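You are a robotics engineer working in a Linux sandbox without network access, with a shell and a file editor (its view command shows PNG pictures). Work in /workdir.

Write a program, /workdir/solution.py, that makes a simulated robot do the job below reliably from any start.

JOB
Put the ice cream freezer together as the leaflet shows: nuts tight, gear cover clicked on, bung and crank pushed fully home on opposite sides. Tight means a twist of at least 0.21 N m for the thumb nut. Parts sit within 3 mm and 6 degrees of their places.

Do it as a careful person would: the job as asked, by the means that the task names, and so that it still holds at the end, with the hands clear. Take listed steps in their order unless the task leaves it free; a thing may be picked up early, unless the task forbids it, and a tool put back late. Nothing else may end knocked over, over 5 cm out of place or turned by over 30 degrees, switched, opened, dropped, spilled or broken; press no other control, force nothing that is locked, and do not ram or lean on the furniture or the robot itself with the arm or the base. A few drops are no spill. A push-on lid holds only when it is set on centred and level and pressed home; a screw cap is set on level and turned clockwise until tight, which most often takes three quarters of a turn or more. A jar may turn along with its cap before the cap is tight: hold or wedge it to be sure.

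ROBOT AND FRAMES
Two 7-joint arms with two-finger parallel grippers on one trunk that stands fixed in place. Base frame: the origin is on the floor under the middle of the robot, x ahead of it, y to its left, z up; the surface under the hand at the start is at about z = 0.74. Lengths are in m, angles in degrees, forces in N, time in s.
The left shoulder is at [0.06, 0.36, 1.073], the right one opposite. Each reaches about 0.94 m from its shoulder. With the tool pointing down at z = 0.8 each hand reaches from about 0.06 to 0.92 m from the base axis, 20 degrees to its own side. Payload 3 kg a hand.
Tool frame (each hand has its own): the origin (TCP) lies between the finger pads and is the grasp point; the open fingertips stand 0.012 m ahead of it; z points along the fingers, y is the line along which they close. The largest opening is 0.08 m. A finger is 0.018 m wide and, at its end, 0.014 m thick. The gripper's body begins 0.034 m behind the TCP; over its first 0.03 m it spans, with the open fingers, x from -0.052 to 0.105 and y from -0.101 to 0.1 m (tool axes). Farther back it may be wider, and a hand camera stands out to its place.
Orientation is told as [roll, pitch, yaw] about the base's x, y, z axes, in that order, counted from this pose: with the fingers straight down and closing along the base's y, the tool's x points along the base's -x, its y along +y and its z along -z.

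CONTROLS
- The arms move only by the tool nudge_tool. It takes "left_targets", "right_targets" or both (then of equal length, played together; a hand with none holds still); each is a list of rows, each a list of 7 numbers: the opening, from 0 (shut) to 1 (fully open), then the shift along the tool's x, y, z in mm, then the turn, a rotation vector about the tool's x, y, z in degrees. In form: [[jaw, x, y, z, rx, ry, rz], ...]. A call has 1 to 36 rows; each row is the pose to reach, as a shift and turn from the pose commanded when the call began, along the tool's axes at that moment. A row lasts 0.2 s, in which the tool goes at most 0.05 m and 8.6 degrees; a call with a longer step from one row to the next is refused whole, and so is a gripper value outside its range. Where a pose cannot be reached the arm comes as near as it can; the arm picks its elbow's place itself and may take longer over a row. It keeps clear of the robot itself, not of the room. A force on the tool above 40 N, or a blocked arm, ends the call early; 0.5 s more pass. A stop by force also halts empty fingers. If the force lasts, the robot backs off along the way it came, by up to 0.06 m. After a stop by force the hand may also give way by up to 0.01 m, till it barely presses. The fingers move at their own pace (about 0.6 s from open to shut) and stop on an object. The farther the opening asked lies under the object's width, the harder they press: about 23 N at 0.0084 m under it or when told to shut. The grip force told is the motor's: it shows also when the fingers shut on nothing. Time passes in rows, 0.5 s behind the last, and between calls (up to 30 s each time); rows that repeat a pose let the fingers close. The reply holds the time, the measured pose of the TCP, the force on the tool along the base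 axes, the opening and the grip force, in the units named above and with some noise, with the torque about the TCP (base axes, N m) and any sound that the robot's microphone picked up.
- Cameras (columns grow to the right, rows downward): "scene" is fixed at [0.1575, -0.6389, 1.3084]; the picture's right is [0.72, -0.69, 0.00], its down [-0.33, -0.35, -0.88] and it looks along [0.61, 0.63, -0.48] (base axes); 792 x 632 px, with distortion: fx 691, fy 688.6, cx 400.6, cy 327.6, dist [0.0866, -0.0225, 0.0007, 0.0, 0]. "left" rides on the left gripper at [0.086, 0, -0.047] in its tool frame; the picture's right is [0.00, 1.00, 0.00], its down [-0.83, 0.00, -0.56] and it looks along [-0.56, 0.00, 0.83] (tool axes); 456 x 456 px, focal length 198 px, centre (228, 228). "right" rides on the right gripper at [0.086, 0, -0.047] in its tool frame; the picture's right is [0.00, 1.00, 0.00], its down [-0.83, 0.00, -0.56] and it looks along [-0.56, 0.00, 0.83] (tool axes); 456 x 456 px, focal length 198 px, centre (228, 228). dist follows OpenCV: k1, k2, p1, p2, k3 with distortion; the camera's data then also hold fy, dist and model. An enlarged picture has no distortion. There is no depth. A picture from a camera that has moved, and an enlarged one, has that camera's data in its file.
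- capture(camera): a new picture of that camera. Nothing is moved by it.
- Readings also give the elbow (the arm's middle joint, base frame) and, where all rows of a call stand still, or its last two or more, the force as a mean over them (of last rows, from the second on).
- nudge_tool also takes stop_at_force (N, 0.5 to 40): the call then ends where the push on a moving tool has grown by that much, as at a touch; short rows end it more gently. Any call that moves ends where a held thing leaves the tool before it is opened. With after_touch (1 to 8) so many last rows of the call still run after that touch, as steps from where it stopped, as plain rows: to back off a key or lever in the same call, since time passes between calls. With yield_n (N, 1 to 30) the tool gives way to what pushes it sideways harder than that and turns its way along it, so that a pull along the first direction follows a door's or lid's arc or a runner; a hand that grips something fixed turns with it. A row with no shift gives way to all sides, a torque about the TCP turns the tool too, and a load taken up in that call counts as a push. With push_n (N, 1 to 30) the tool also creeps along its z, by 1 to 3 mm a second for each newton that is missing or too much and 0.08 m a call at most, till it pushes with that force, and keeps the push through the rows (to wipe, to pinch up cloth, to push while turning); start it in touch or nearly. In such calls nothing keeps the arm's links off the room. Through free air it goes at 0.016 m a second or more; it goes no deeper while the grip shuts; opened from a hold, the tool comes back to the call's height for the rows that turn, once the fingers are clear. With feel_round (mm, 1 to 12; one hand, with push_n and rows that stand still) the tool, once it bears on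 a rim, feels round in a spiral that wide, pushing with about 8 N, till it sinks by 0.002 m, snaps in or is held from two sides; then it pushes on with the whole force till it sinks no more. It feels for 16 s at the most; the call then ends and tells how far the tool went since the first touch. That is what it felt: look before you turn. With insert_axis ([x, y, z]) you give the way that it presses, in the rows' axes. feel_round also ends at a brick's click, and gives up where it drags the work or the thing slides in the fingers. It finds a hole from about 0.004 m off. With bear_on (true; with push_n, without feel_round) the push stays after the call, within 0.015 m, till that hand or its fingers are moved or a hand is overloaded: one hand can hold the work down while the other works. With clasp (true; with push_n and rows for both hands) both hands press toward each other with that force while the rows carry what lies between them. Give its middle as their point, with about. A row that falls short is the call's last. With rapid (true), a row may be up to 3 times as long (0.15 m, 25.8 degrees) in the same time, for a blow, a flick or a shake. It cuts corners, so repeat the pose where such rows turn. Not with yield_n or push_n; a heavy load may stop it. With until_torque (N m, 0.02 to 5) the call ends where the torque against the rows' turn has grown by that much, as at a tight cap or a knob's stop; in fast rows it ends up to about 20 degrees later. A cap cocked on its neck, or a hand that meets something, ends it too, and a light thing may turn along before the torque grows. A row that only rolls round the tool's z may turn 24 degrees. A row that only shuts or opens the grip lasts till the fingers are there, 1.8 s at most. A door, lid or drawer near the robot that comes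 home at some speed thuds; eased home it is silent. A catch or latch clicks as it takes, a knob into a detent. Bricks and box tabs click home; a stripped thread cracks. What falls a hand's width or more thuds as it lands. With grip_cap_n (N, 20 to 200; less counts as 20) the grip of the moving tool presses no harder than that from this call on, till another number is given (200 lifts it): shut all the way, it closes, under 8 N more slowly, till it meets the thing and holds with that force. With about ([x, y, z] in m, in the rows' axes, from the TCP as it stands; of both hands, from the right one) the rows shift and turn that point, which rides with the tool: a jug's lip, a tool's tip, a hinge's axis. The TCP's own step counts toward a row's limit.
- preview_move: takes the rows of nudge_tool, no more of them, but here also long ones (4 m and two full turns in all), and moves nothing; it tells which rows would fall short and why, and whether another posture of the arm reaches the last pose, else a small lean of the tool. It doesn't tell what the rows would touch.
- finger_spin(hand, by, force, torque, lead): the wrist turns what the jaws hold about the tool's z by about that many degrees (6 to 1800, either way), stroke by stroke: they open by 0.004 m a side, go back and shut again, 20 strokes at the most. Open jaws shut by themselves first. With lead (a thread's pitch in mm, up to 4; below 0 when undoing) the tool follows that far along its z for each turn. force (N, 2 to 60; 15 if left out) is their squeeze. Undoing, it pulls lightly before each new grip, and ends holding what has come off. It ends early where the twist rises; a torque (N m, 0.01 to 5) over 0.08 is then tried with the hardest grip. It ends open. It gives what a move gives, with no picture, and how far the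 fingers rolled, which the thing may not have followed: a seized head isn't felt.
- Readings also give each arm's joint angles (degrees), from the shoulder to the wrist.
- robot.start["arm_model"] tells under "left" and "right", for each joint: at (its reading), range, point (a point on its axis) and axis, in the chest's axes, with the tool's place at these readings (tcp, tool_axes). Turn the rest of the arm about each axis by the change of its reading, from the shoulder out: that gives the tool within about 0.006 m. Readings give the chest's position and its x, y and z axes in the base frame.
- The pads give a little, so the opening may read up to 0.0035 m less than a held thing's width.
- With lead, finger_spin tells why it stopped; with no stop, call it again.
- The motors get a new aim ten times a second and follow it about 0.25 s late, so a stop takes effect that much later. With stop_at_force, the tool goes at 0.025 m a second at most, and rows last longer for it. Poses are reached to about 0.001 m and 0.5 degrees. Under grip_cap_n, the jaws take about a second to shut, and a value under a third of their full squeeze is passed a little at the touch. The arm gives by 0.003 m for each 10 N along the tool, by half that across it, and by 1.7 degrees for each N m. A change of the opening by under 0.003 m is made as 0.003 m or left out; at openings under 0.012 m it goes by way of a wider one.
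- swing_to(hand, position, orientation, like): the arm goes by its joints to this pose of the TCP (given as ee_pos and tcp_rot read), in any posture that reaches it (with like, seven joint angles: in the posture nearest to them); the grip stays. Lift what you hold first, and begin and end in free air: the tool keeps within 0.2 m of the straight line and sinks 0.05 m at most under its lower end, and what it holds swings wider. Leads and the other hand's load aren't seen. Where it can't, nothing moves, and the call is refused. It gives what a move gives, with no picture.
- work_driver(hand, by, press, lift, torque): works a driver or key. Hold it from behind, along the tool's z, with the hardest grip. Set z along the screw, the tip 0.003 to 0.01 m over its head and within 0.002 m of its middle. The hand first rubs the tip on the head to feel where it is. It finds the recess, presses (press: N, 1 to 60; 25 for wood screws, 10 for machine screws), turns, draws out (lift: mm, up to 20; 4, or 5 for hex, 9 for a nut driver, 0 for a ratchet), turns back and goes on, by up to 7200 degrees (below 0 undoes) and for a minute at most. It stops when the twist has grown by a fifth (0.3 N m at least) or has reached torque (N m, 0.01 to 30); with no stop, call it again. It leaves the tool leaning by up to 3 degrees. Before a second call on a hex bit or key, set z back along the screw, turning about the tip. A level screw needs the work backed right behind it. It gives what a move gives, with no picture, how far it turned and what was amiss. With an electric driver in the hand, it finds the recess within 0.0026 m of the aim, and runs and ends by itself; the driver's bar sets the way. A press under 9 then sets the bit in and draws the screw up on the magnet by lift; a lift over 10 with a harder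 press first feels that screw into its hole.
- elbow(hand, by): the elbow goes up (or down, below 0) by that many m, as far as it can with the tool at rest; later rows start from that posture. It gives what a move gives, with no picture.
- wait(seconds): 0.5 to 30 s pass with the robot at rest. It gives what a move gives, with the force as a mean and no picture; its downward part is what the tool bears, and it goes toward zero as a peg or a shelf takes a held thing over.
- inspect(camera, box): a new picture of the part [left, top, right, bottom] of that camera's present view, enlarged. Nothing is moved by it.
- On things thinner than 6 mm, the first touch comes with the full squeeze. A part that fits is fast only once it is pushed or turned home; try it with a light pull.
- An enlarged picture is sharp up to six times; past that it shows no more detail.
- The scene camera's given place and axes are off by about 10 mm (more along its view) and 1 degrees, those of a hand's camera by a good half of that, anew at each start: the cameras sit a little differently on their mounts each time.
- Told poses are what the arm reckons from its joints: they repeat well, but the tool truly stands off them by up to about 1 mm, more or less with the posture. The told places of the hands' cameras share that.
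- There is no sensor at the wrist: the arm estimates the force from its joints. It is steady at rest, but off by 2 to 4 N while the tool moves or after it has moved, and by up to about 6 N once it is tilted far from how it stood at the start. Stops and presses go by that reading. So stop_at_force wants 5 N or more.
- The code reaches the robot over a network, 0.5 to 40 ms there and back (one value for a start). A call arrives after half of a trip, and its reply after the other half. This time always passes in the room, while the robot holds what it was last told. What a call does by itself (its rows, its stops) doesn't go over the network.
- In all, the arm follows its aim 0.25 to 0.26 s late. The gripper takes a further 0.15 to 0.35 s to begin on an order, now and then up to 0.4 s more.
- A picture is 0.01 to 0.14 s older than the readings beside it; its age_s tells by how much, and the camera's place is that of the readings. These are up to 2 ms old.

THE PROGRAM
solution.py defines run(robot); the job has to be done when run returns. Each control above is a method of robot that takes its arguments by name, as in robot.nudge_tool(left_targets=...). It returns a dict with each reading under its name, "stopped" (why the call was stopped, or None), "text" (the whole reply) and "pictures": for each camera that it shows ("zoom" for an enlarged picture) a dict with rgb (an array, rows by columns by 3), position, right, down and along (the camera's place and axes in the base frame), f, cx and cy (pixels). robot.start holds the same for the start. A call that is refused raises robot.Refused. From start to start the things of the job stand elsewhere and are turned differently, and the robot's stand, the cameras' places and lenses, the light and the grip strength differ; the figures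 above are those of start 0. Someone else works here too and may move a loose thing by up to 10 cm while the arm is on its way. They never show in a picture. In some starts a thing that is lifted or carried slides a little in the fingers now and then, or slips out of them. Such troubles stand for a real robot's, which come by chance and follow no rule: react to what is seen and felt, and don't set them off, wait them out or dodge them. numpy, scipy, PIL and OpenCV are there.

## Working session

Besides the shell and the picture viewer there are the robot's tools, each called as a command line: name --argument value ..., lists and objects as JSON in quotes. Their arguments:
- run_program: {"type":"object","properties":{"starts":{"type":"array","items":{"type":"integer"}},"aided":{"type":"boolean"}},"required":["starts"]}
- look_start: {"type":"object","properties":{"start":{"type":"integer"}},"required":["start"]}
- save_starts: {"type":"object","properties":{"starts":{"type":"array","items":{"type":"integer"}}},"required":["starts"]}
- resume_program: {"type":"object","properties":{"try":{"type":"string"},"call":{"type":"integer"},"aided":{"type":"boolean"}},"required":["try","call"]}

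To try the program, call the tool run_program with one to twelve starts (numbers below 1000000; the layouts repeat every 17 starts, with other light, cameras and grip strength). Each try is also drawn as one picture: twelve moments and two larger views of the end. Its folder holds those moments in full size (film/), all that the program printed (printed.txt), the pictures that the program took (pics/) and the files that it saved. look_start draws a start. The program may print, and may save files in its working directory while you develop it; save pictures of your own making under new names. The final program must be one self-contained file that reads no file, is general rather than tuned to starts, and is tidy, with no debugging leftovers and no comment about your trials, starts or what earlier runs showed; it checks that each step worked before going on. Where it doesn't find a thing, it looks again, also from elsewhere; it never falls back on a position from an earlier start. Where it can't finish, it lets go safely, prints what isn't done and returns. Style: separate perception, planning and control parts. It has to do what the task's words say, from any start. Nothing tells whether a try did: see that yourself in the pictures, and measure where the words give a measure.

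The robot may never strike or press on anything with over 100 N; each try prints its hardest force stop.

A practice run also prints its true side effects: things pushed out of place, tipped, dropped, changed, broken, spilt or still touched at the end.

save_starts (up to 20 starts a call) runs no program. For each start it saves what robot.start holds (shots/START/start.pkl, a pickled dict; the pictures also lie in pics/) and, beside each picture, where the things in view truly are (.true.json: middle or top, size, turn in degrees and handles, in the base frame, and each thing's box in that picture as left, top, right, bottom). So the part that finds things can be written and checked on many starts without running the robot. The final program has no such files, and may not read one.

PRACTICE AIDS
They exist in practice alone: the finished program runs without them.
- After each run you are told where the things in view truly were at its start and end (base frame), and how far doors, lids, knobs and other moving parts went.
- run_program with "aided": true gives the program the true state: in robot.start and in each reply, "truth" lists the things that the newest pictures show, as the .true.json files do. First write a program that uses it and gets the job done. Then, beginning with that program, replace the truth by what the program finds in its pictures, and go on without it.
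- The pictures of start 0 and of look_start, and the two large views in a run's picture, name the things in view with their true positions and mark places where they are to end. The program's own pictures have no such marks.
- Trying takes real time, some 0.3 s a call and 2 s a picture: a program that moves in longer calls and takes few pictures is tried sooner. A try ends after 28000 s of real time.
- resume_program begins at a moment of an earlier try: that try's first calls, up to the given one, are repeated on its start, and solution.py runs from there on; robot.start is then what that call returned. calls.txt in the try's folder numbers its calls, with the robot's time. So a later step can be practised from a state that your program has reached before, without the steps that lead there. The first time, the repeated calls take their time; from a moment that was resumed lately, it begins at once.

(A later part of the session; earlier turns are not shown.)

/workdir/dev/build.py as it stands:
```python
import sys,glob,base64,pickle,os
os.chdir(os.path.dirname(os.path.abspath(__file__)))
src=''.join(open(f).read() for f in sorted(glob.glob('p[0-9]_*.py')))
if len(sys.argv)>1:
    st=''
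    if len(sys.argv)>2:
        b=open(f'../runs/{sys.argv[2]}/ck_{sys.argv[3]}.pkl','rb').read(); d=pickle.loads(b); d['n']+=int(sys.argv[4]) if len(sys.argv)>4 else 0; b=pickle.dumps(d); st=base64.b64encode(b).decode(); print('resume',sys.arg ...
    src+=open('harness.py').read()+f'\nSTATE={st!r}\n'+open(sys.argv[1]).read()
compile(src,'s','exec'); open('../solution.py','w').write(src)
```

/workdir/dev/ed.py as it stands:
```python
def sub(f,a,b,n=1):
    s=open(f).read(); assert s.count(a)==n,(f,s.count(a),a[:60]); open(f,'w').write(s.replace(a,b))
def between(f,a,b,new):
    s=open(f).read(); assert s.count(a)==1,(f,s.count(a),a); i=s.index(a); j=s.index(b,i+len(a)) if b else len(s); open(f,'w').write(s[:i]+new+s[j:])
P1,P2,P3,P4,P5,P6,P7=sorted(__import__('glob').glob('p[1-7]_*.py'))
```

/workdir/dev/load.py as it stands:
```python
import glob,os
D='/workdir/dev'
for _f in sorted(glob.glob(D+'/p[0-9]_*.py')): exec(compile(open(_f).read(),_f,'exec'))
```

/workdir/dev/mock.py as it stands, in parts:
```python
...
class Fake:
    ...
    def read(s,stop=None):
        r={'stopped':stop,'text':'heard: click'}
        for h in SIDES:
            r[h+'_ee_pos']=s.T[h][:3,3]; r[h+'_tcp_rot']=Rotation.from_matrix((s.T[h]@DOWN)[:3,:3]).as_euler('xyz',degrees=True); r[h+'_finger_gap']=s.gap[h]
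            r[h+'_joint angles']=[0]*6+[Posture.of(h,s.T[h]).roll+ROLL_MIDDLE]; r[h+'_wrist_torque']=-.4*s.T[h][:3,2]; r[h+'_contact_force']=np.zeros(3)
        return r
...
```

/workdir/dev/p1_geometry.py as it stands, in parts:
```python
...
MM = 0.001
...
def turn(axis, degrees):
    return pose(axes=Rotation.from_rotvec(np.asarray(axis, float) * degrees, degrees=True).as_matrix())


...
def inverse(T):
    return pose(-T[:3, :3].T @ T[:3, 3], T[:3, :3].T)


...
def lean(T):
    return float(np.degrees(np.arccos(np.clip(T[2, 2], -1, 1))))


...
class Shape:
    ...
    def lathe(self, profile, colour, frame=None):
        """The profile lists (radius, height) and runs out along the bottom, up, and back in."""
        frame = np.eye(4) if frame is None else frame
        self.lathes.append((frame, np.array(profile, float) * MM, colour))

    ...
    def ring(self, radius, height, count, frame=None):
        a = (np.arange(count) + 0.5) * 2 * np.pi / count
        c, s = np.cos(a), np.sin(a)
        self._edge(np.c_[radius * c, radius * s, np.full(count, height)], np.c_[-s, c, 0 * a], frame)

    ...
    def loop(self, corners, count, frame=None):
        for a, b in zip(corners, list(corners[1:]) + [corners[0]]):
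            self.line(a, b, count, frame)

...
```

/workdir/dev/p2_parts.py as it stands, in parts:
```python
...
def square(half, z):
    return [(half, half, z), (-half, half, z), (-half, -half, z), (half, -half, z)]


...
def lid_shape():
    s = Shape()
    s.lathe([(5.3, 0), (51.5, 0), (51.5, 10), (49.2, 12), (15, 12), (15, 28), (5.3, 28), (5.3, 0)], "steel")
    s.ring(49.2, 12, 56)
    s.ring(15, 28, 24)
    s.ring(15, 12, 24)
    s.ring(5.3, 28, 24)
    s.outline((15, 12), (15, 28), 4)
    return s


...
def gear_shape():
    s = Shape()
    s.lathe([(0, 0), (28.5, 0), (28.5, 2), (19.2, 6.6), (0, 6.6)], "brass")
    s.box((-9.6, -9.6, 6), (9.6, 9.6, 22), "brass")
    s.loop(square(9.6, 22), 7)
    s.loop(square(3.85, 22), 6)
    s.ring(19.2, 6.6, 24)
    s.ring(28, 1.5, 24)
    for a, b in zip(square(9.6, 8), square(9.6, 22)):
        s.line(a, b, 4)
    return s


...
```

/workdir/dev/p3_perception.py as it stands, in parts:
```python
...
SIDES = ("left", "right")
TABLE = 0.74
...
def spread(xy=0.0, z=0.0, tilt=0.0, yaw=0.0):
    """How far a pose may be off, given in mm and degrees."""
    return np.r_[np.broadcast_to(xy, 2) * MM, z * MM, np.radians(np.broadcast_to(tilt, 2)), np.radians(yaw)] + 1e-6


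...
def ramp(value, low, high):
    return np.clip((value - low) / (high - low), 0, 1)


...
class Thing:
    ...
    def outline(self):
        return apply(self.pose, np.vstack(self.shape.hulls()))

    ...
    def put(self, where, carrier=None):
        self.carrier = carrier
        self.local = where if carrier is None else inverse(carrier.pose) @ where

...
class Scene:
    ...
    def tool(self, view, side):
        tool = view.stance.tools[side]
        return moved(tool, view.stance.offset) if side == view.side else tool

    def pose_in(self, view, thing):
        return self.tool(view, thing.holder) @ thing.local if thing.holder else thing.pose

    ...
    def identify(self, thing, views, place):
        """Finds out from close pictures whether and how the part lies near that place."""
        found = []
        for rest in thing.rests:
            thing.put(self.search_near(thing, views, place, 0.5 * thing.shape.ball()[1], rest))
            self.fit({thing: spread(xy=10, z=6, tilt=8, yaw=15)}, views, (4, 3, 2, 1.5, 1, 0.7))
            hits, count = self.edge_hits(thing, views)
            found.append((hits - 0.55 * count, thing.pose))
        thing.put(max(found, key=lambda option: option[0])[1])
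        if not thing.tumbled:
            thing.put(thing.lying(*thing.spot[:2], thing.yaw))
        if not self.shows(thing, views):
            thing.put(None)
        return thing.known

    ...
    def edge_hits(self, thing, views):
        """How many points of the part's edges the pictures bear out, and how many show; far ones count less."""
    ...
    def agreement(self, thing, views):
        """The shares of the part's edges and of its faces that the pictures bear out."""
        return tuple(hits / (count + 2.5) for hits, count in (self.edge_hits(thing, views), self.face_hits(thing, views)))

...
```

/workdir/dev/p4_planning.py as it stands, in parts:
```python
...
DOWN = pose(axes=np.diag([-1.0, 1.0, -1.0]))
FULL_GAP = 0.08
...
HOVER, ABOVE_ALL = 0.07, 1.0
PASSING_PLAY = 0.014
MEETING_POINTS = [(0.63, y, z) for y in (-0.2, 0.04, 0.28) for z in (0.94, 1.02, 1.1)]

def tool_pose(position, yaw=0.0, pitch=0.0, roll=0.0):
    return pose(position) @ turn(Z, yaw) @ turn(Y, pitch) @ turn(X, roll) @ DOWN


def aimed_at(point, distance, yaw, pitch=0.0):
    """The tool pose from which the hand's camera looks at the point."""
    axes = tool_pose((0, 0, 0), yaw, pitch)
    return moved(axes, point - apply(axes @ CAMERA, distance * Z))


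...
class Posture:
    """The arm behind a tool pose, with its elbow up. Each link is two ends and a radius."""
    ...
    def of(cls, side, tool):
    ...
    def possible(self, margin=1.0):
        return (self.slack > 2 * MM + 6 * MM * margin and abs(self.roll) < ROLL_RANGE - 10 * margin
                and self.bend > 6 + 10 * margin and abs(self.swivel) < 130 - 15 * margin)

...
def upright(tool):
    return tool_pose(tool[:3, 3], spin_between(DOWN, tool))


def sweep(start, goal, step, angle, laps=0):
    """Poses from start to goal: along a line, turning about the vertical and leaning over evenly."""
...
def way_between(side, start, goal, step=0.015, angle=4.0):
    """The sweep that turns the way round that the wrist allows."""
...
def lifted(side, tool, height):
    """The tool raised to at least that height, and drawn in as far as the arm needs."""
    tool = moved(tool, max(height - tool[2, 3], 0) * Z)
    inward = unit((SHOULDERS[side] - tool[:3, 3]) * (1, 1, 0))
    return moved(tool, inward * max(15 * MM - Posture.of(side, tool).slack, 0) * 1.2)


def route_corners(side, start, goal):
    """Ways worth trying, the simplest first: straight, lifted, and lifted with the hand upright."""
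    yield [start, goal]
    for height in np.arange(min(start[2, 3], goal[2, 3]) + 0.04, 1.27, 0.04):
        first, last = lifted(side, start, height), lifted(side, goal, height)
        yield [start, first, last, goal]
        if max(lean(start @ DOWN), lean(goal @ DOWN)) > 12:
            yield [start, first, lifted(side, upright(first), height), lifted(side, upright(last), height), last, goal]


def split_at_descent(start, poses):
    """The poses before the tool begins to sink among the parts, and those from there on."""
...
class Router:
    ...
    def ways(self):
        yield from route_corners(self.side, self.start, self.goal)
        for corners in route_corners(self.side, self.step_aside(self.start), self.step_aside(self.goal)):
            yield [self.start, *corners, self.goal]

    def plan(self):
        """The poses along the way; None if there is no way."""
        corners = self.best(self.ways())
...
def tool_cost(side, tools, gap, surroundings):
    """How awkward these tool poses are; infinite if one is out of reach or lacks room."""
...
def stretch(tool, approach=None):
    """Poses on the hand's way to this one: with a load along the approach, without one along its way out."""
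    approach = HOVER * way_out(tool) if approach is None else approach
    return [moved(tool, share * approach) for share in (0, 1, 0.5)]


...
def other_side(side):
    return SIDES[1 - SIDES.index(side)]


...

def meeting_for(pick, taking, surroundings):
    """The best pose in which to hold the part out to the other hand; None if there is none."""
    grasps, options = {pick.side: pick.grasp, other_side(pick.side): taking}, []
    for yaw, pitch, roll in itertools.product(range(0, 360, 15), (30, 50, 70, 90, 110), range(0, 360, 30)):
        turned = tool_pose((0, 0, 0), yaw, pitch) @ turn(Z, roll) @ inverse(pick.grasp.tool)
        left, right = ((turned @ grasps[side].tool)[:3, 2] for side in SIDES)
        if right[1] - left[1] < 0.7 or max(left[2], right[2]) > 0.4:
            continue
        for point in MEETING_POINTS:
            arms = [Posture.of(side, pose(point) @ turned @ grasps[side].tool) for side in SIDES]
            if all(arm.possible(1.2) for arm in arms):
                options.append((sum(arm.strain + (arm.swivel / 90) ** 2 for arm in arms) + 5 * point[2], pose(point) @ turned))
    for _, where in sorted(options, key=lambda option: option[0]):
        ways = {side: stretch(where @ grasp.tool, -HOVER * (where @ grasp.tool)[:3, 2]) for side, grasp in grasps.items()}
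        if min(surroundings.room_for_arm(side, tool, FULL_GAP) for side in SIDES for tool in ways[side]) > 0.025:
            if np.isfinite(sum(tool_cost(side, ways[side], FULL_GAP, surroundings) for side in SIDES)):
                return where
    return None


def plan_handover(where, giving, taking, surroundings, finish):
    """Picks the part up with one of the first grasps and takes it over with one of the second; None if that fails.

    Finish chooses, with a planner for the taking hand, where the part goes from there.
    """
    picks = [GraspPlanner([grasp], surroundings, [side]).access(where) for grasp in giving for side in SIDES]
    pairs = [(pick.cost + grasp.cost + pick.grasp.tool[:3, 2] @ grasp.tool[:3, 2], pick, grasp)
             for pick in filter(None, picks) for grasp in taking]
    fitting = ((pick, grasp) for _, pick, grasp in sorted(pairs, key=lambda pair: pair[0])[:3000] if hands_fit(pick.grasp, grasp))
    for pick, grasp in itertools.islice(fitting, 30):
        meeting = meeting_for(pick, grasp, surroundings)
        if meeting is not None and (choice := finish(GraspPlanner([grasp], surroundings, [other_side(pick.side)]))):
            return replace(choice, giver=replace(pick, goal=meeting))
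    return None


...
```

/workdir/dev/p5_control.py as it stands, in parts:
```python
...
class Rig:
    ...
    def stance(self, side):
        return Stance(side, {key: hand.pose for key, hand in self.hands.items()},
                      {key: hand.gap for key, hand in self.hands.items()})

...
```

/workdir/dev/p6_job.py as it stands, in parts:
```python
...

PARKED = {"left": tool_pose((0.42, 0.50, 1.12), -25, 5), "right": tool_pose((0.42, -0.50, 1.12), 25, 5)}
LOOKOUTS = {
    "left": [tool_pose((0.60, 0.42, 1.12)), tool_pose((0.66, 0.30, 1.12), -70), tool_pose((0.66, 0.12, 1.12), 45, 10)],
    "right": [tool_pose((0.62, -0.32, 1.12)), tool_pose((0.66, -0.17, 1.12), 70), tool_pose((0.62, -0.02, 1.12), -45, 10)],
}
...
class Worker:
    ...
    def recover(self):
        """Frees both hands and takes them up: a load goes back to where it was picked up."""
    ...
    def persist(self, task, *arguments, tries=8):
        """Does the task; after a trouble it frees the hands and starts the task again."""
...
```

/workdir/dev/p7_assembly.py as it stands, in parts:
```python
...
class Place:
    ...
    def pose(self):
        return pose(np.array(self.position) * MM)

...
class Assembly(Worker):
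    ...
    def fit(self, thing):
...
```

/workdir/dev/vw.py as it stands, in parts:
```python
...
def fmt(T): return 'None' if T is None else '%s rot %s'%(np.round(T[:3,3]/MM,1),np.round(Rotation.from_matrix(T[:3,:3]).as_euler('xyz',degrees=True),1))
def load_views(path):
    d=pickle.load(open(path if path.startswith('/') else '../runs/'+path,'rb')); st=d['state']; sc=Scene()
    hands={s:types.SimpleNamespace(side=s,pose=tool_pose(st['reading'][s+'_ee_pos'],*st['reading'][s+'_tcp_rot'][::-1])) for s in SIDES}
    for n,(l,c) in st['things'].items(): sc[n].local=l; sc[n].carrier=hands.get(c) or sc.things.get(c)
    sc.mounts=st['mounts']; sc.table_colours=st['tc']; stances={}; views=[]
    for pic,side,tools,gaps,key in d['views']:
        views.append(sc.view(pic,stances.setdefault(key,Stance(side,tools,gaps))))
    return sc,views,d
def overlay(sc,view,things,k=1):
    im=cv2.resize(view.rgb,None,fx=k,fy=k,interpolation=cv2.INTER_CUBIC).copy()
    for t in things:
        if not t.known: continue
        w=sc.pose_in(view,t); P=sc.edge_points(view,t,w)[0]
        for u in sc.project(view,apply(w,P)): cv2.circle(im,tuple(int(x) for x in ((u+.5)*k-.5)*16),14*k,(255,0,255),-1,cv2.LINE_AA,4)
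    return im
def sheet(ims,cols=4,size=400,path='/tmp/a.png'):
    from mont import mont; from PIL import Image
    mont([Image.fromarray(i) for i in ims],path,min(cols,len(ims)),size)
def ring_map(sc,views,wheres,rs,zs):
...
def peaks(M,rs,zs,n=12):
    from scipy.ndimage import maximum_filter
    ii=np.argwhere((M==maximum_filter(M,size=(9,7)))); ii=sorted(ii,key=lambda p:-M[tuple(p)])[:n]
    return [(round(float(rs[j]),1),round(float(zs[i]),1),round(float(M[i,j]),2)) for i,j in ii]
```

View /tmp/a.png

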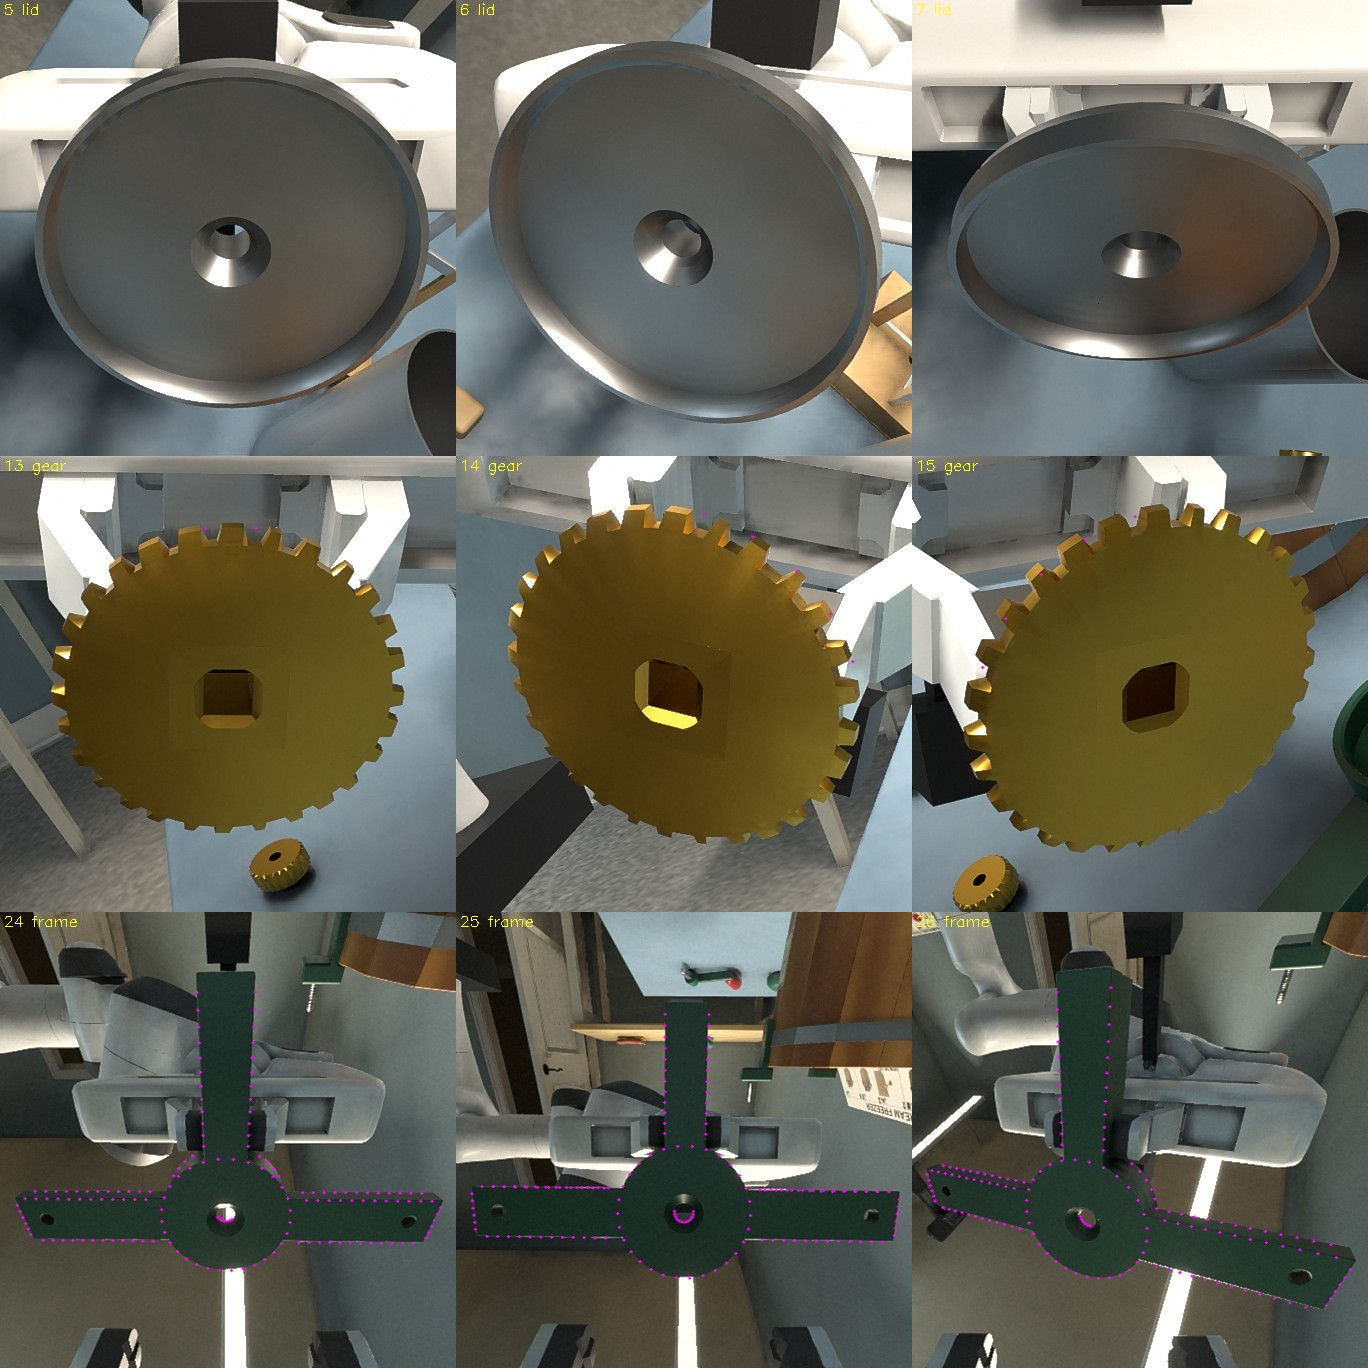

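```bash
cd /workdir/dev; cat > /tmp/r1.py <<'E'
exec(open('vw.py').read())
for n,R in (('lid',54),('gear',32),('frame',12)):
    sc,views,d=load_views(f'035_start52/views_under_{n}.pkl'); t=sc[n]; views=views[1:]
    rs,zs=np.arange(2,R,.15),np.arange(-3,16,.15)
    print(n,peaks(ring_map(sc,views,[sc.pose_in(v,t) for v in views],rs,zs),rs,zs,10))
E
OMP_NUM_THREADS=1 python3 /tmp/r1.py
```

```text
lid [(49.4, 1.0, 2.94), (50.6, 0.3, 2.65), (47.7, -0.3, 2.65), (11.1, 7.8, 2.59), (49.7, 7.9, 2.32), (49.2, 10.3, 2.28), (5.0, 13.5, 2.17), (52.1, 2.1, 2.07), (6.5, 15.1, 1.87), (3.5, 2.5, 1.75)]
gear [(5.9, -0.3, 2.17), (4.4, 1.8, 2.12), (28.1, 1.8, 1.68), (25.8, 0.3, 1.43), (2.3, 5.5, 1.22), (2.0, -1.7, 1.22), (2.6, -0.8, 1.17), (4.1, -2.9, 1.15), (26.9, -0.6, 1.0), (29.9, 5.5, 0.96)]
frame [(5.3, 8.8, 3.82), (11.1, 1.3, 3.26), (5.4, -1.2, 1.42), (9.3, 4.9, 1.4), (2.9, 6.0, 1.37), (11.0, 15.9, 1.32), (2.0, 2.4, 1.16), (7.7, 3.3, 1.03), (3.0, 12.4, 1.03), (2.0, -2.7, 0.95)]
```

```bash
cd /workdir/dev; python3 - <<'E'
from ed import *
sub(P2,'''    s.lathe([(5.3, 0), (51.5, 0), (51.5, 10), (49.2, 12), (15, 12), (15, 28), (5.3, 28), (5.3, 0)], "steel")
    s.ring(49.2, 12, 56)
    s.ring(15, 28, 24)
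    s.ring(15, 12, 24)
    s.ring(5.3, 28, 24)
    s.outline((15, 12), (15, 28), 4)
''','''    underside = [(5.3, 13.7), (11, 8), (46.6, 8), (48.6, 0), (50.5, 0)]
    s.lathe([*underside, (51.5, 10), (49.2, 12), (15, 12), (15, 28), (5.3, 28), underside[0]], "steel")
    for radius, z, count in ((49.2, 12, 56), (15, 28, 24), (15, 12, 24), (5.3, 28, 24), (11, 8, 24), (48.6, 0, 32), (50.5, 0, 32)):
        s.ring(radius, z, count)
    s.outline((15, 12), (15, 28), 4)
''')
sub(P2,'''    s.ring(28, 1.5, 24)
''','''    s.ring(28, 1.5, 24)
    s.ring(5.9, 0, 16)
    s.loop(square(3.85, 2), 4)
''')
sub(P2,'''s.lathe([(0, 0), (28.5, 0), (28.5, 2), (19.2, 6.6), (0, 6.6)], "brass")''','''s.lathe([(0, 2), (4.4, 2), (5.9, 0), (28.5, 0), (28.5, 2), (19.2, 6.6), (0, 6.6)], "brass")''')
E
cat > /tmp/r1.py <<'E'
exec(open('vw.py').read())
ims=[]
for n,R in (('lid',54),('gear',32)):
    sc,views,d=load_views(f'035_start52/views_under_{n}.pkl'); t=sc[n]
    l=t.local; sc.fit({t:spread(2,2,2,2)},views,(2,1,.6),arm_spread=1e-3); print(fmt(l),fmt(t.local),[np.round(sc.agreement(t,[v]),2) for v in views],[np.round(v.stance.offset/MM,1) for v in views])
    views=views[1:]
    rs,zs=np.arange(2,R,.15),np.arange(-3,16,.15)
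    print(n,peaks(ring_map(sc,views,[sc.pose_in(v,t) for v in views],rs,zs),rs,zs,10))
    ims+=[overlay(sc,v,[t],2) for v in views]
sheet(ims,3,560)
E
OMP_NUM_THREADS=1 python3 /tmp/r1.py
```

```text
[-0.9 -0.1 30.1] rot [179.6  -0.1 179.9] [-0.6 -0.1 29.9] rot [179.9  -0.3 179. ] [array([0.88, 0.81]), array([0.96, 0.42]), array([0.95, 0.46]), array([0.94, 0.27])] [array([0., 0., 0.]), array([-1. , -0.6,  0.7]), array([-0.6, -0.7,  0.9]), array([-1.1, -0.4,  1.1])]
lid [(11.0, 7.9, 4.2), (50.6, -0.0, 4.04), (48.5, -0.0, 3.84), (5.6, 14.2, 3.32), (50.6, 7.8, 2.89), (50.1, 10.2, 2.56), (46.7, 7.9, 2.12), (46.5, 4.3, 1.69), (4.4, -2.0, 1.63), (51.6, 8.5, 1.61)]
[-6.8  0.4 21.2] rot [-179.9   14.9 -178.8] [-6.4  0.2 21. ] rot [ 179.9   14.8 -178.6] [array([0.91, 0.91]), array([0.93, 0.93]), array([0.91, 0.93]), array([0.91, 0.92])] [array([0., 0., 0.]), array([-0.1,  0. , -0.1]), array([ 0.4,  0.3, -0.2]), array([ 0.2, -0.4, -0.2])]
gear [(5.9, 0.1, 3.11), (4.4, 2.2, 2.96), (25.8, 0.3, 1.96), (28.1, 1.3, 1.93), (28.4, 2.4, 1.86), (3.9, -2.3, 1.63), (2.9, 4.3, 1.62), (30.6, 5.1, 1.01), (25.8, 2.8, 0.85), (26.7, 7.0, 0.79)]
```

View /tmp/a.png

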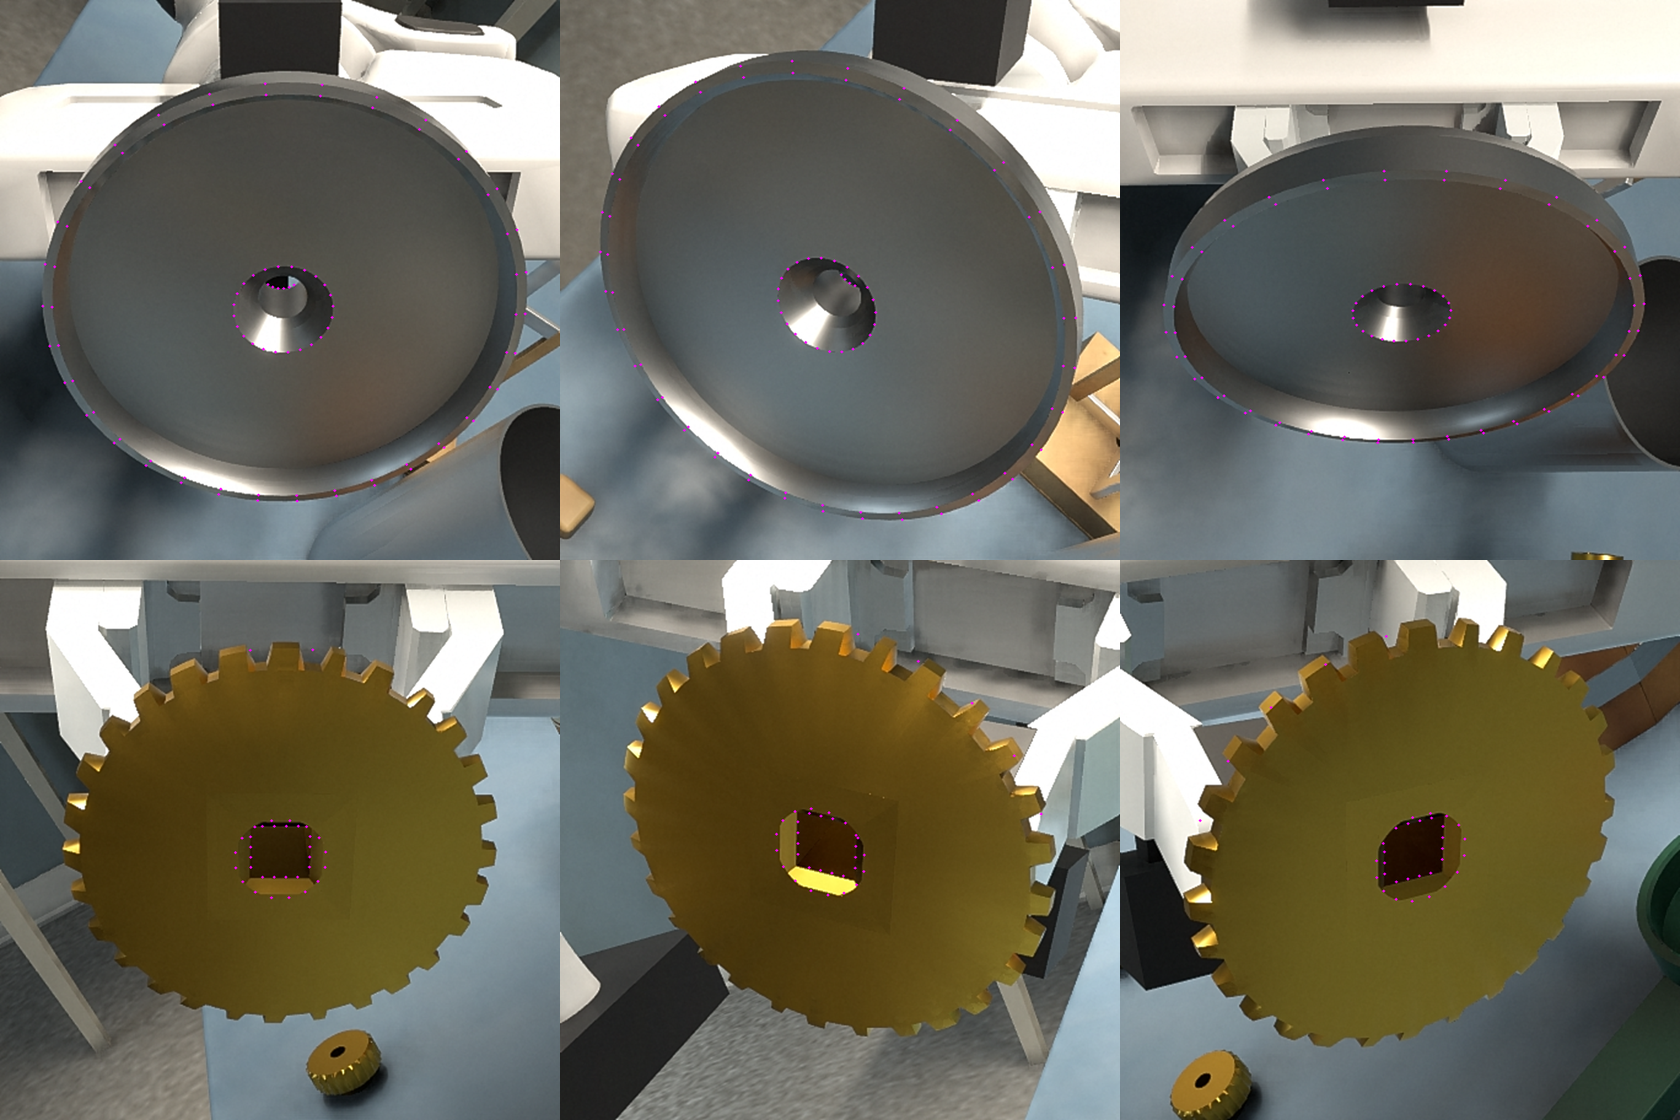

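```bash
cd /workdir/dev; python3 - <<'E'
from ed import *
sub(P2,'''(48.6, 0), (50.5, 0)]
    s.lathe([*underside, (51.5, 10), (49.2, 12), (15, 12), (15, 28), (5.3, 28), underside[0]], "steel")
    for radius, z, count in ((49.2, 12, 56), (15, 28, 24), (15, 12, 24), (5.3, 28, 24), (11, 8, 24), (48.6, 0, 32), (50.5, 0, 32)):
''','''(48.5, 0), (50.6, 0)]
    s.lathe([*underside, (51, 10), (49.2, 12), (15, 12), (15, 28), (5.3, 28), underside[0]], "steel")
    for radius, z, count in ((49.2, 12, 56), (15, 28, 24), (15, 12, 24), (5.3, 28, 24), (11, 8, 24), (48.5, 0, 32), (50.6, 0, 32)):
''')
sub(P2,'''    s.ring(19.2, 6.6, 24)
    s.ring(28, 1.5, 24)
    s.ring(5.9, 0, 16)
    s.loop(square(3.85, 2), 4)
''','''    s.loop(square(3.85, 2), 4)
    for radius, z, count in ((19.2, 6.6, 24), (28, 1.5, 24), (25.9, 0, 24), (5.9, 0, 16)):
        s.ring(radius, z, count)
''')
sub(P3,'''            hits, count = self.edge_hits(thing, views)
            found.append((hits - 0.55 * count, thing.pose))
        thing.put(max(found, key=lambda option: option[0])[1])
''','''            hits, count = self.edge_hits(thing, views)
            sunk = ramp(TABLE - thing.outline[:, 2].min(), 2 * MM, 5 * MM)
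            found.append(((1 - sunk) * hits - 0.55 * count, thing.pose))
        thing.put(max(found, key=lambda option: option[0])[1])
''')
sub(P4,'''MEETING_POINTS = [(0.63, y, z) for y in (-0.2, 0.04, 0.28) for z in (0.94, 1.02, 1.1)]''','''MEETING_POINTS = [(x, y, 1.1) for x in (0.58, 0.66) for y in (-0.15, 0.24)]''')
sub(P4,'''    """Ways worth trying, the simplest first: straight, lifted, and lifted with the hand upright."""
    yield [start, goal]
    for height in np.arange(min(start[2, 3], goal[2, 3]) + 0.04, 1.27, 0.04):
''','''    """Ways worth trying, the simplest first: straight, lifted, and lifted with the hand upright.

    A hand that is to lie flat above the parts, or lay so, turns over up there.
    """
    low, high = sorted((start, goal), key=lambda tool: tool[2, 3])
    turns_over = high[2, 3] > ABOVE_ALL and lean(high @ DOWN) > 43
    if not turns_over:
        yield [start, goal]
    for height in np.arange(high[2, 3] if turns_over else low[2, 3] + 0.04, 1.27, 0.04):
''')
between(P4,'def meeting_for(','def plan_handover(','''def meeting_for(pick, taking, surroundings):
    """The best pose in which to hold the part out to the other hand; None if there is none."""
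    grasps, options = {pick.side: pick.grasp, other_side(pick.side): taking}, []
    for yaw, pitch, roll in itertools.product(range(0, 360, 15), (15, 30, 45, 60, 75, 90), range(0, 360, 15)):
        turned = tool_pose((0, 0, 0), yaw, pitch) @ turn(Z, roll) @ inverse(pick.grasp.tool)
        left, right = ((turned @ grasps[side].tool)[:3, 2] for side in SIDES)
        if right[1] - left[1] < 0.8 or max(left[2], right[2]) > 0.1:
            continue
        for point in MEETING_POINTS:
            arms = [Posture.of(side, pose(point) @ turned @ grasps[side].tool) for side in SIDES]
            if all(arm.possible(1.2) for arm in arms):
                options.append((sum(arm.strain + (arm.swivel / 90) ** 2 for arm in arms), pose(point) @ turned))
    for _, where in sorted(options, key=lambda option: option[0]):
        ways = {side: stretch(where @ grasp.tool, -HOVER * (where @ grasp.tool)[:3, 2]) for side, grasp in grasps.items()}
        if all(tool_cost(side, ways[side], FULL_GAP, surroundings) < 1.5 for side in SIDES):
            return where
    return None


''')
E
grep -n "def between" -A6 ed.py; export OMP_NUM_THREADS=1
(timeout 560 python3 mock2.py 0/first_nut/2/0 0/first_nut/1/0 0/gear/1/0 0/lid/1/0 0/cover/1/0 0/cover/2/0 > /tmp/m1.txt 2>&1 &) ; timeout 560 python3 mock2.py 0/bung/1/0 0/dasher/1/0 0/dasher/2/0  0/frame/1/0 0/crank/1/0 0/gear/3/0 0/lid/2/0 > /tmp/m2.txt 2>&1; while pgrep -f mock2.py >/dev/null; do sleep 3; done; cat /tmp/m1.txt /tmp/m2.txt | cut -c1-400
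```

```text
3:def between(f,a,b,new):
4-    s=open(f).read(); assert s.count(a)==1,(f,s.count(a),a); i=s.index(a); j=s.index(b,i+len(a)) if b else len(s); open(f,'w').write(s[:i]+new+s[j:])
5-P1,P2,P3,P4,P5,P6,P7=sorted(__import__('glob').glob('p[1-7]_*.py'))
0/first nut/2/0 [663 232 755] rot [180   0  37] grasps 24: ok calls 80 27s
    tub/r first/l HANDOVER left A [ 660  240 1100] rot [-105   90    0] B [ 663  228 1100] rot [ 90 -15  15] (down 570,220) tub/l first/l
0/first nut/1/0 [673 240 754] rot [143  90   0] grasps 12: ok calls 55 22s
    first/l HANDOVER left A [ 660  240 1100] rot [ 90  75 150] B [ 657  233 1103] rot [ 45  15 -30] (down 670,-160) first/r
0/gear/1/0 [719 455 762] rot [180  47  37] grasps 13: ok calls 49 25s
    gear/l HANDOVER left A [ 660  240 1100] rot [-90 -75 -30] B [ 656  225 1114] rot [ 45  15 -30] (down 630,-140) gear/r
0/lid/1/0 [731 314 772] rot [180  25  37] grasps 12: ok calls 51 21s
    lid/l HANDOVER left A [ 660  240 1100] rot [-90  90   0] B [ 709  204 1100] rot [ -90  -60 -180] (down 730,-360) lid/r
0/cover/1/0 [ 855 -250  777] rot [180  52  37] grasps 15: ok calls 50 22s
    cover/r HANDOVER right A [ 580 -150 1100] rot [45 90  0] B [ 566 -136 1129] rot [-16 -26 -11] (down 630,-140) cover/r
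0/cover/2/0 [ 841 -260  782] rot [180   0  37] grasps 168: FAIL Trouble('no clear way for the right hand') ['pick_up:198', 'g:61', 'take_over:209', 'travel:50'] calls 10 24s
    cover/r HANDOVER right A [ 660  240 1100] rot [  0  75 -90] B [ 660  273 1100] rot [-90 -60   0] !!no clear way for the right hand [fit>plan>set_aside>pick_up>take_over>travel]
0/bung/1/0 [610 304 758] rot [-47 -90   0] grasps 40: FAIL Trouble('no clear way for the right hand') ['pick_up:198', 'g:61', 'take_over:211', 'travel:50'] calls 24 14s
    first/l (down 610,-140) bung/l HANDOVER left A [ 580  240 1100] rot [-45  90   0] B [ 558  218 1100] rot [   0   55 -135] !!no clear way for the right hand [fit>plan>bring_tub>set_aside>pick_up>take_over>travel]
0/dasher/1/0 [831 517 780] rot [127  90   0] grasps 15: ok calls 31 2s
    dasher/l HANDOVER left A [ 580  240 1100] rot [ -24  -57 -122] B [ 570  224 1129] rot [ -15   30 -150]
    flag 20 left posture slack -3 bend 146 roll -70 swivel 42 fit>insert>pick_up>take_over>let_go
0/dasher/2/0 [770 382 776] rot [  90   60 -175] grasps 14: ok calls 29 2s
    dasher/l HANDOVER left A [ 580 -150 1100] rot [  0 -30 -45] B [ 601 -171 1118] rot [41 49  4]
0/frame/1/0 [783 -92 777] rot [180   4 167] grasps 19: ok calls 68 12s
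    tub/l frame/r HANDOVER right A [ 660  240 1100] rot [ 24 -57  47] B [ 671  248 1128] rot [ 94  77 161] (down 790,620) tub/r frame/l
0/crank/1/0 [ 783 -313  752] rot [ -90    0 -143] grasps 12: ok calls 59 10s
    crank/r HANDOVER right A [ 660 -150 1100] rot [ 90 -90   0] B [ 732 -143 1140] rot [-90 -90   0] (down 576,-215) crank/r
0/gear/3/0 [714 451 762] rot [180   0  37] grasps 144: ok calls 51 28s
    gear/l HANDOVER left A [ 660  240 1100] rot [-90 -15  15] B [ 665  220 1100] rot [90 75 15] (down 790,-140) gear/r
0/lid/2/0 [727 311 768] rot [180   0  37] grasps 46: ok calls 51 23s
    lid/l HANDOVER left A [ 660  240 1100] rot [-90  60   0] B [ 702  204 1124] rot [ -90  -60 -180] (down 730,-400) lid/r
```

```bash
cd /workdir/dev; cat > /tmp/r2.py <<'E'
exec(open('vw.py').read())
def E(p,r): return pose(np.array(p)*MM,Rotation.from_euler('xyz',r,degrees=True).as_matrix())@DOWN
for side,g in (('right',E((660,240,1100),(0,75,-90))),('right',E((558,218,1100),(0,55,-135)))):
    print(side,fmt(upright(g)@DOWN),np.round(g[:3,2],2))
    for t in [upright(g)]+sweep(upright(g),g,1,10):
        a=Posture.of(side,t); print('  slack %.0f bend %.0f roll %.0f swivel %.0f'%(a.slack/MM,a.bend,a.roll,a.swivel))
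E
python3 /tmp/r2.py
```

```text
right [ 660.  240. 1100.] rot [  0.   0. -90.] [-0.    0.97 -0.26]
  slack -76 bend 95 roll -180 swivel 0
  slack -51 bend 88 roll 179 swivel -7
  slack -26 bend 81 roll 176 swivel -14
  slack -3 bend 75 roll 173 swivel -22
  slack 16 bend 59 roll 163 swivel -33
  slack 31 bend 51 roll 152 swivel -46
  slack 41 bend 47 roll 140 swivel -61
  slack 48 bend 47 roll 128 swivel -76
  slack 53 bend 49 roll 117 swivel -90
right [ 558.  218. 1100.] rot [   0.    0. -135.] [ 0.58  0.58 -0.57]
  slack 5 bend 91 roll -131 swivel 0
  slack 40 bend 70 roll -130 swivel 1
  slack 74 bend 53 roll -130 swivel 2
  slack 106 bend 38 roll -128 swivel 3
  slack 133 bend 24 roll -126 swivel 6
  slack 152 bend 10 roll -114 swivel 11
  slack 56 bend 20 roll 8 swivel 1
```

```bash
cd /workdir/dev; python3 - <<'E'
from ed import *
sub(P6,'''PARKED = {"left": tool_pose((0.42, 0.50, 1.12), -25, 5), "right": tool_pose((0.42, -0.50, 1.12), 25, 5)}
''','')
sub(P4,'''def aimed_at(''','''PARKED = {"left": tool_pose((0.42, 0.50, 1.12), -25, 5), "right": tool_pose((0.42, -0.50, 1.12), 25, 5)}


def aimed_at(''')
sub(P4,'''            yield [self.start, *corners, self.goal]
''','''            yield [self.start, *corners, self.goal]
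        first, last = (lifted(self.side, tool, ABOVE_ALL + 0.05) for tool in (self.start, self.goal))
        yield [self.start, first, PARKED[self.side], last, self.goal]
''')
between(P4,'def meeting_for(','def plan_handover(','''def easily_reached(side, tool):
    """Whether the hand gets there straight from its parking place, with the wrist neither stretched nor folded."""
    arms = (Posture.of(side, on_way) for on_way in way_between(side, PARKED[side], tool, 0.04, 8))
    return all(arm.possible() and 28 < arm.bend < 135 for arm in arms)


def meeting_for(pick, taking, surroundings):
    """The best pose in which to hold the part out to the other hand; None if there is none."""
    grasps, options = {pick.side: pick.grasp, other_side(pick.side): taking}, []
    for yaw, pitch, roll in itertools.product(range(0, 360, 15), (15, 30, 45, 60, 75, 90), range(0, 360, 15)):
        turned = tool_pose((0, 0, 0), yaw, pitch) @ turn(Z, roll) @ inverse(pick.grasp.tool)
        left, right = ((turned @ grasps[side].tool)[:3, 2] for side in SIDES)
        if right[1] - left[1] < 0.8 or max(left[2], right[2]) > 0.1:
            continue
        for point in MEETING_POINTS:
            arms = [Posture.of(side, pose(point) @ turned @ grasps[side].tool) for side in SIDES]
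            if all(arm.possible(1.2) for arm in arms):
                cost = sum(arm.strain + (arm.swivel / 90) ** 2 + ((arm.bend - 75) / 60) ** 2 for arm in arms)
                options.append((cost, pose(point) @ turned))
    for _, where in sorted(options, key=lambda option: option[0]):
        ways = {side: stretch(where @ grasp.tool, -HOVER * (where @ grasp.tool)[:3, 2]) for side, grasp in grasps.items()}
        if all(tool_cost(side, tools, FULL_GAP, surroundings) < 1.5 and easily_reached(side, tools[0]) and easily_reached(side, tools[1])
               for side, tools in ways.items()):
            return where
    return None


''')
E
export OMP_NUM_THREADS=1
(timeout 560 python3 mock2.py 0/first_nut/2/0 0/first_nut/1/0 0/gear/1/0 0/lid/1/0 0/cover/1/0 0/cover/2/0 > /tmp/m1.txt 2>&1 &) ; timeout 560 python3 mock2.py 0/bung/1/0 0/dasher/1/0 0/dasher/2/0  0/frame/1/0 0/crank/1/0 0/gear/3/0 0/lid/2/0 > /tmp/m2.txt 2>&1; while pgrep -f mock2.py >/dev/null; do sleep 3; done; cat /tmp/m1.txt /tmp/m2.txt | cut -c1-400
cat > x.py <<E
def experiment(j):
    j.recover()
    j.persist(j.fit,j.scene[j.to_do[0]],tries=3)
E
python3 build.py x.py 033_start52 recover_252
```

```text
0/first nut/2/0 [663 232 755] rot [180   0  37] grasps 24: ok calls 80 29s
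    tub/r first/l HANDOVER left A [ 660  240 1100] rot [-90  45  15] B [ 663  228 1100] rot [ 90 -60  15] (down 570,220) tub/l first/l
0/first nut/1/0 [673 240 754] rot [143  90   0] grasps 12: ok calls 56 22s
    first/l HANDOVER left A [ 580  240 1100] rot [ 90  75 180] B [ 581  233 1103] rot [45 15  0] (down 670,-160) first/r
0/gear/1/0 [719 455 762] rot [180  47  37] grasps 13: ok calls 49 27s
    gear/l HANDOVER left A [ 580  240 1100] rot [-62 -57 -24] B [ 587  222 1109] rot [62 29  8] (down 630,-140) gear/r
0/lid/1/0 [731 314 772] rot [180  25  37] grasps 12: ok calls 50 22s
    lid/l HANDOVER left A [ 660  240 1100] rot [  90  -75 -165] B [ 624  193 1087] rot [90 45 15] (down 730,-360) lid/r
0/cover/1/0 [ 855 -250  777] rot [180  52  37] grasps 15: ok calls 51 26s
    cover/r HANDOVER right A [ 660 -150 1100] rot [ -44   69 -136] B [ 667 -123 1121] rot [-40 -28 -48] (down 630,-140) cover/r
0/cover/2/0 [ 841 -260  782] rot [180   0  37] grasps 168: ok calls 51 30s
    cover/r HANDOVER right A [ 580  240 1100] rot [  0  75 -75] B [ 571  272 1100] rot [-90 -60  15] (down 650,-160) cover/r
0/bung/1/0 [610 304 758] rot [-47 -90   0] grasps 40: ok calls 99 33s
    first/l (down 610,-140) bung/l HANDOVER left A [ 660  240 1100] rot [  0  75 105] B [ 668  211 1092] rot [  0  70 -75] (down 591,-76) second/r (down 570,200) tub/l bung/l
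0/dasher/1/0 [831 517 780] rot [127  90   0] grasps 15: ok calls 29 2s
    dasher/l HANDOVER left A [ 660 -150 1100] rot [ -8 -29 -73] B [ 669 -179 1117] rot [-15  60 -90]
0/dasher/2/0 [770 382 776] rot [  90   60 -175] grasps 14: ok calls 30 2s
    dasher/l HANDOVER left A [ 660 -150 1100] rot [-15 -43 -84] B [ 663 -175 1124] rot [ 16  45 -62]
0/frame/1/0 [783 -92 777] rot [180   4 167] grasps 19: ok calls 68 13s
    tub/l frame/r HANDOVER right A [ 580  240 1100] rot [ 24 -57  77] B [ 585  253 1128] rot [  94   77 -169] (down 790,620) tub/r frame/l
0/crank/1/0 [ 783 -313  752] rot [ -90    0 -143] grasps 12: ok calls 59 10s
    crank/r HANDOVER right A [ 660 -150 1100] rot [ 90 -90   0] B [ 732 -143 1140] rot [-90 -90   0] (down 576,-215) crank/r
0/gear/3/0 [714 451 762] rot [180   0  37] grasps 144: ok calls 51 32s
    gear/l HANDOVER left A [ 660  240 1100] rot [-90 -15  15] B [ 665  220 1100] rot [90 75 15] (down 790,-140) gear/r
0/lid/2/0 [727 311 768] rot [180   0  37] grasps 46: ok calls 49 27s
    lid/l HANDOVER left A [ 660  240 1100] rot [-90  90   0] B [ 709  204 1100] rot [ 90 -90   0] (down 730,-400) lid/r
resume 033_start52 call 252
```

resume_program --try "033_start52" --call 252

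```text
start 52: the program ran to its end; ended at 855 s after 160 calls; force stops 1, the hardest at 112 N; side effects: none; picture: runs/036_start52/film.png
truly, at the start (base frame, m): wooden freezer tub middle [0.806, 0.104, 0.839], turned -84.0 degrees; cream can middle [0.8, 0.302, 0.81], turned -78.0 degrees; dasher middle [0.79, 0.429, 0.841], turned -96.0 degrees; can lid middle [0.666, 0.331, 0.754], turned -91.0 degrees; gear frame middle [0.747, -0.123, 0.755], turned -82.0 degrees; drive gear middle [0.587, 0.436, 0.751], turned -82.0 degrees; freezer crank middle [0.684, -0.297, 0.752], turned -68.0 degrees; wooden bung middle [0.592, 0.221, 0.75], turned -92.0 degrees; gear cover middle [0.838, -0.323, 0.761], turned -13.0 degrees; thumb nut middle [0.595, 0.16, 0.747], turned -4.0 degrees; thumb nut middle [0.584, 0.031, 0.747], turned -2.0 degrees
truly, at the end (base frame, m): wooden freezer tub middle [0.669, 0.08, 0.839], turned -137.0 degrees; cream can middle [0.671, 0.083, 0.824], turned -96.0 degrees; dasher middle [0.67, 0.083, 0.855], turned -142.0 degrees; can lid middle [0.671, 0.083, 0.9], turned -96.0 degrees; gear frame middle [0.646, 0.06, 0.933], turned -137.0 degrees; drive gear middle [0.587, 0.436, 0.751], turned -82.0 degrees; freezer crank middle [0.684, -0.297, 0.752], turned -68.0 degrees; wooden bung middle [0.752, 0.156, 0.845], turned -137.0 degrees; gear cover middle [0.838, -0.323, 0.761], turned -13.0 degrees; thumb nut middle [0.63, 0.26, 0.747], turned -35.0 degrees; thumb nut middle [0.742, 0.005, 0.936], turned -6.0 degrees
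254 ['first nut'] the first nut is not where it should be
solution.py:2581: UserWarning: Gimbal lock detected. Setting third angle to zero since it is not possible to uniquely determine all angles.
  if before: before(*a,**k)
388 ['first nut'] the first nut is not where it should be
395 ['first nut'] the tub is not where it should be
412 ['first nut'] the tub was not found
STOP 412 Trouble('the tub was not found') ['persist:2024', 'g:2582', 'fit:2154', 'find_lost:2199', 'search:1890']
```

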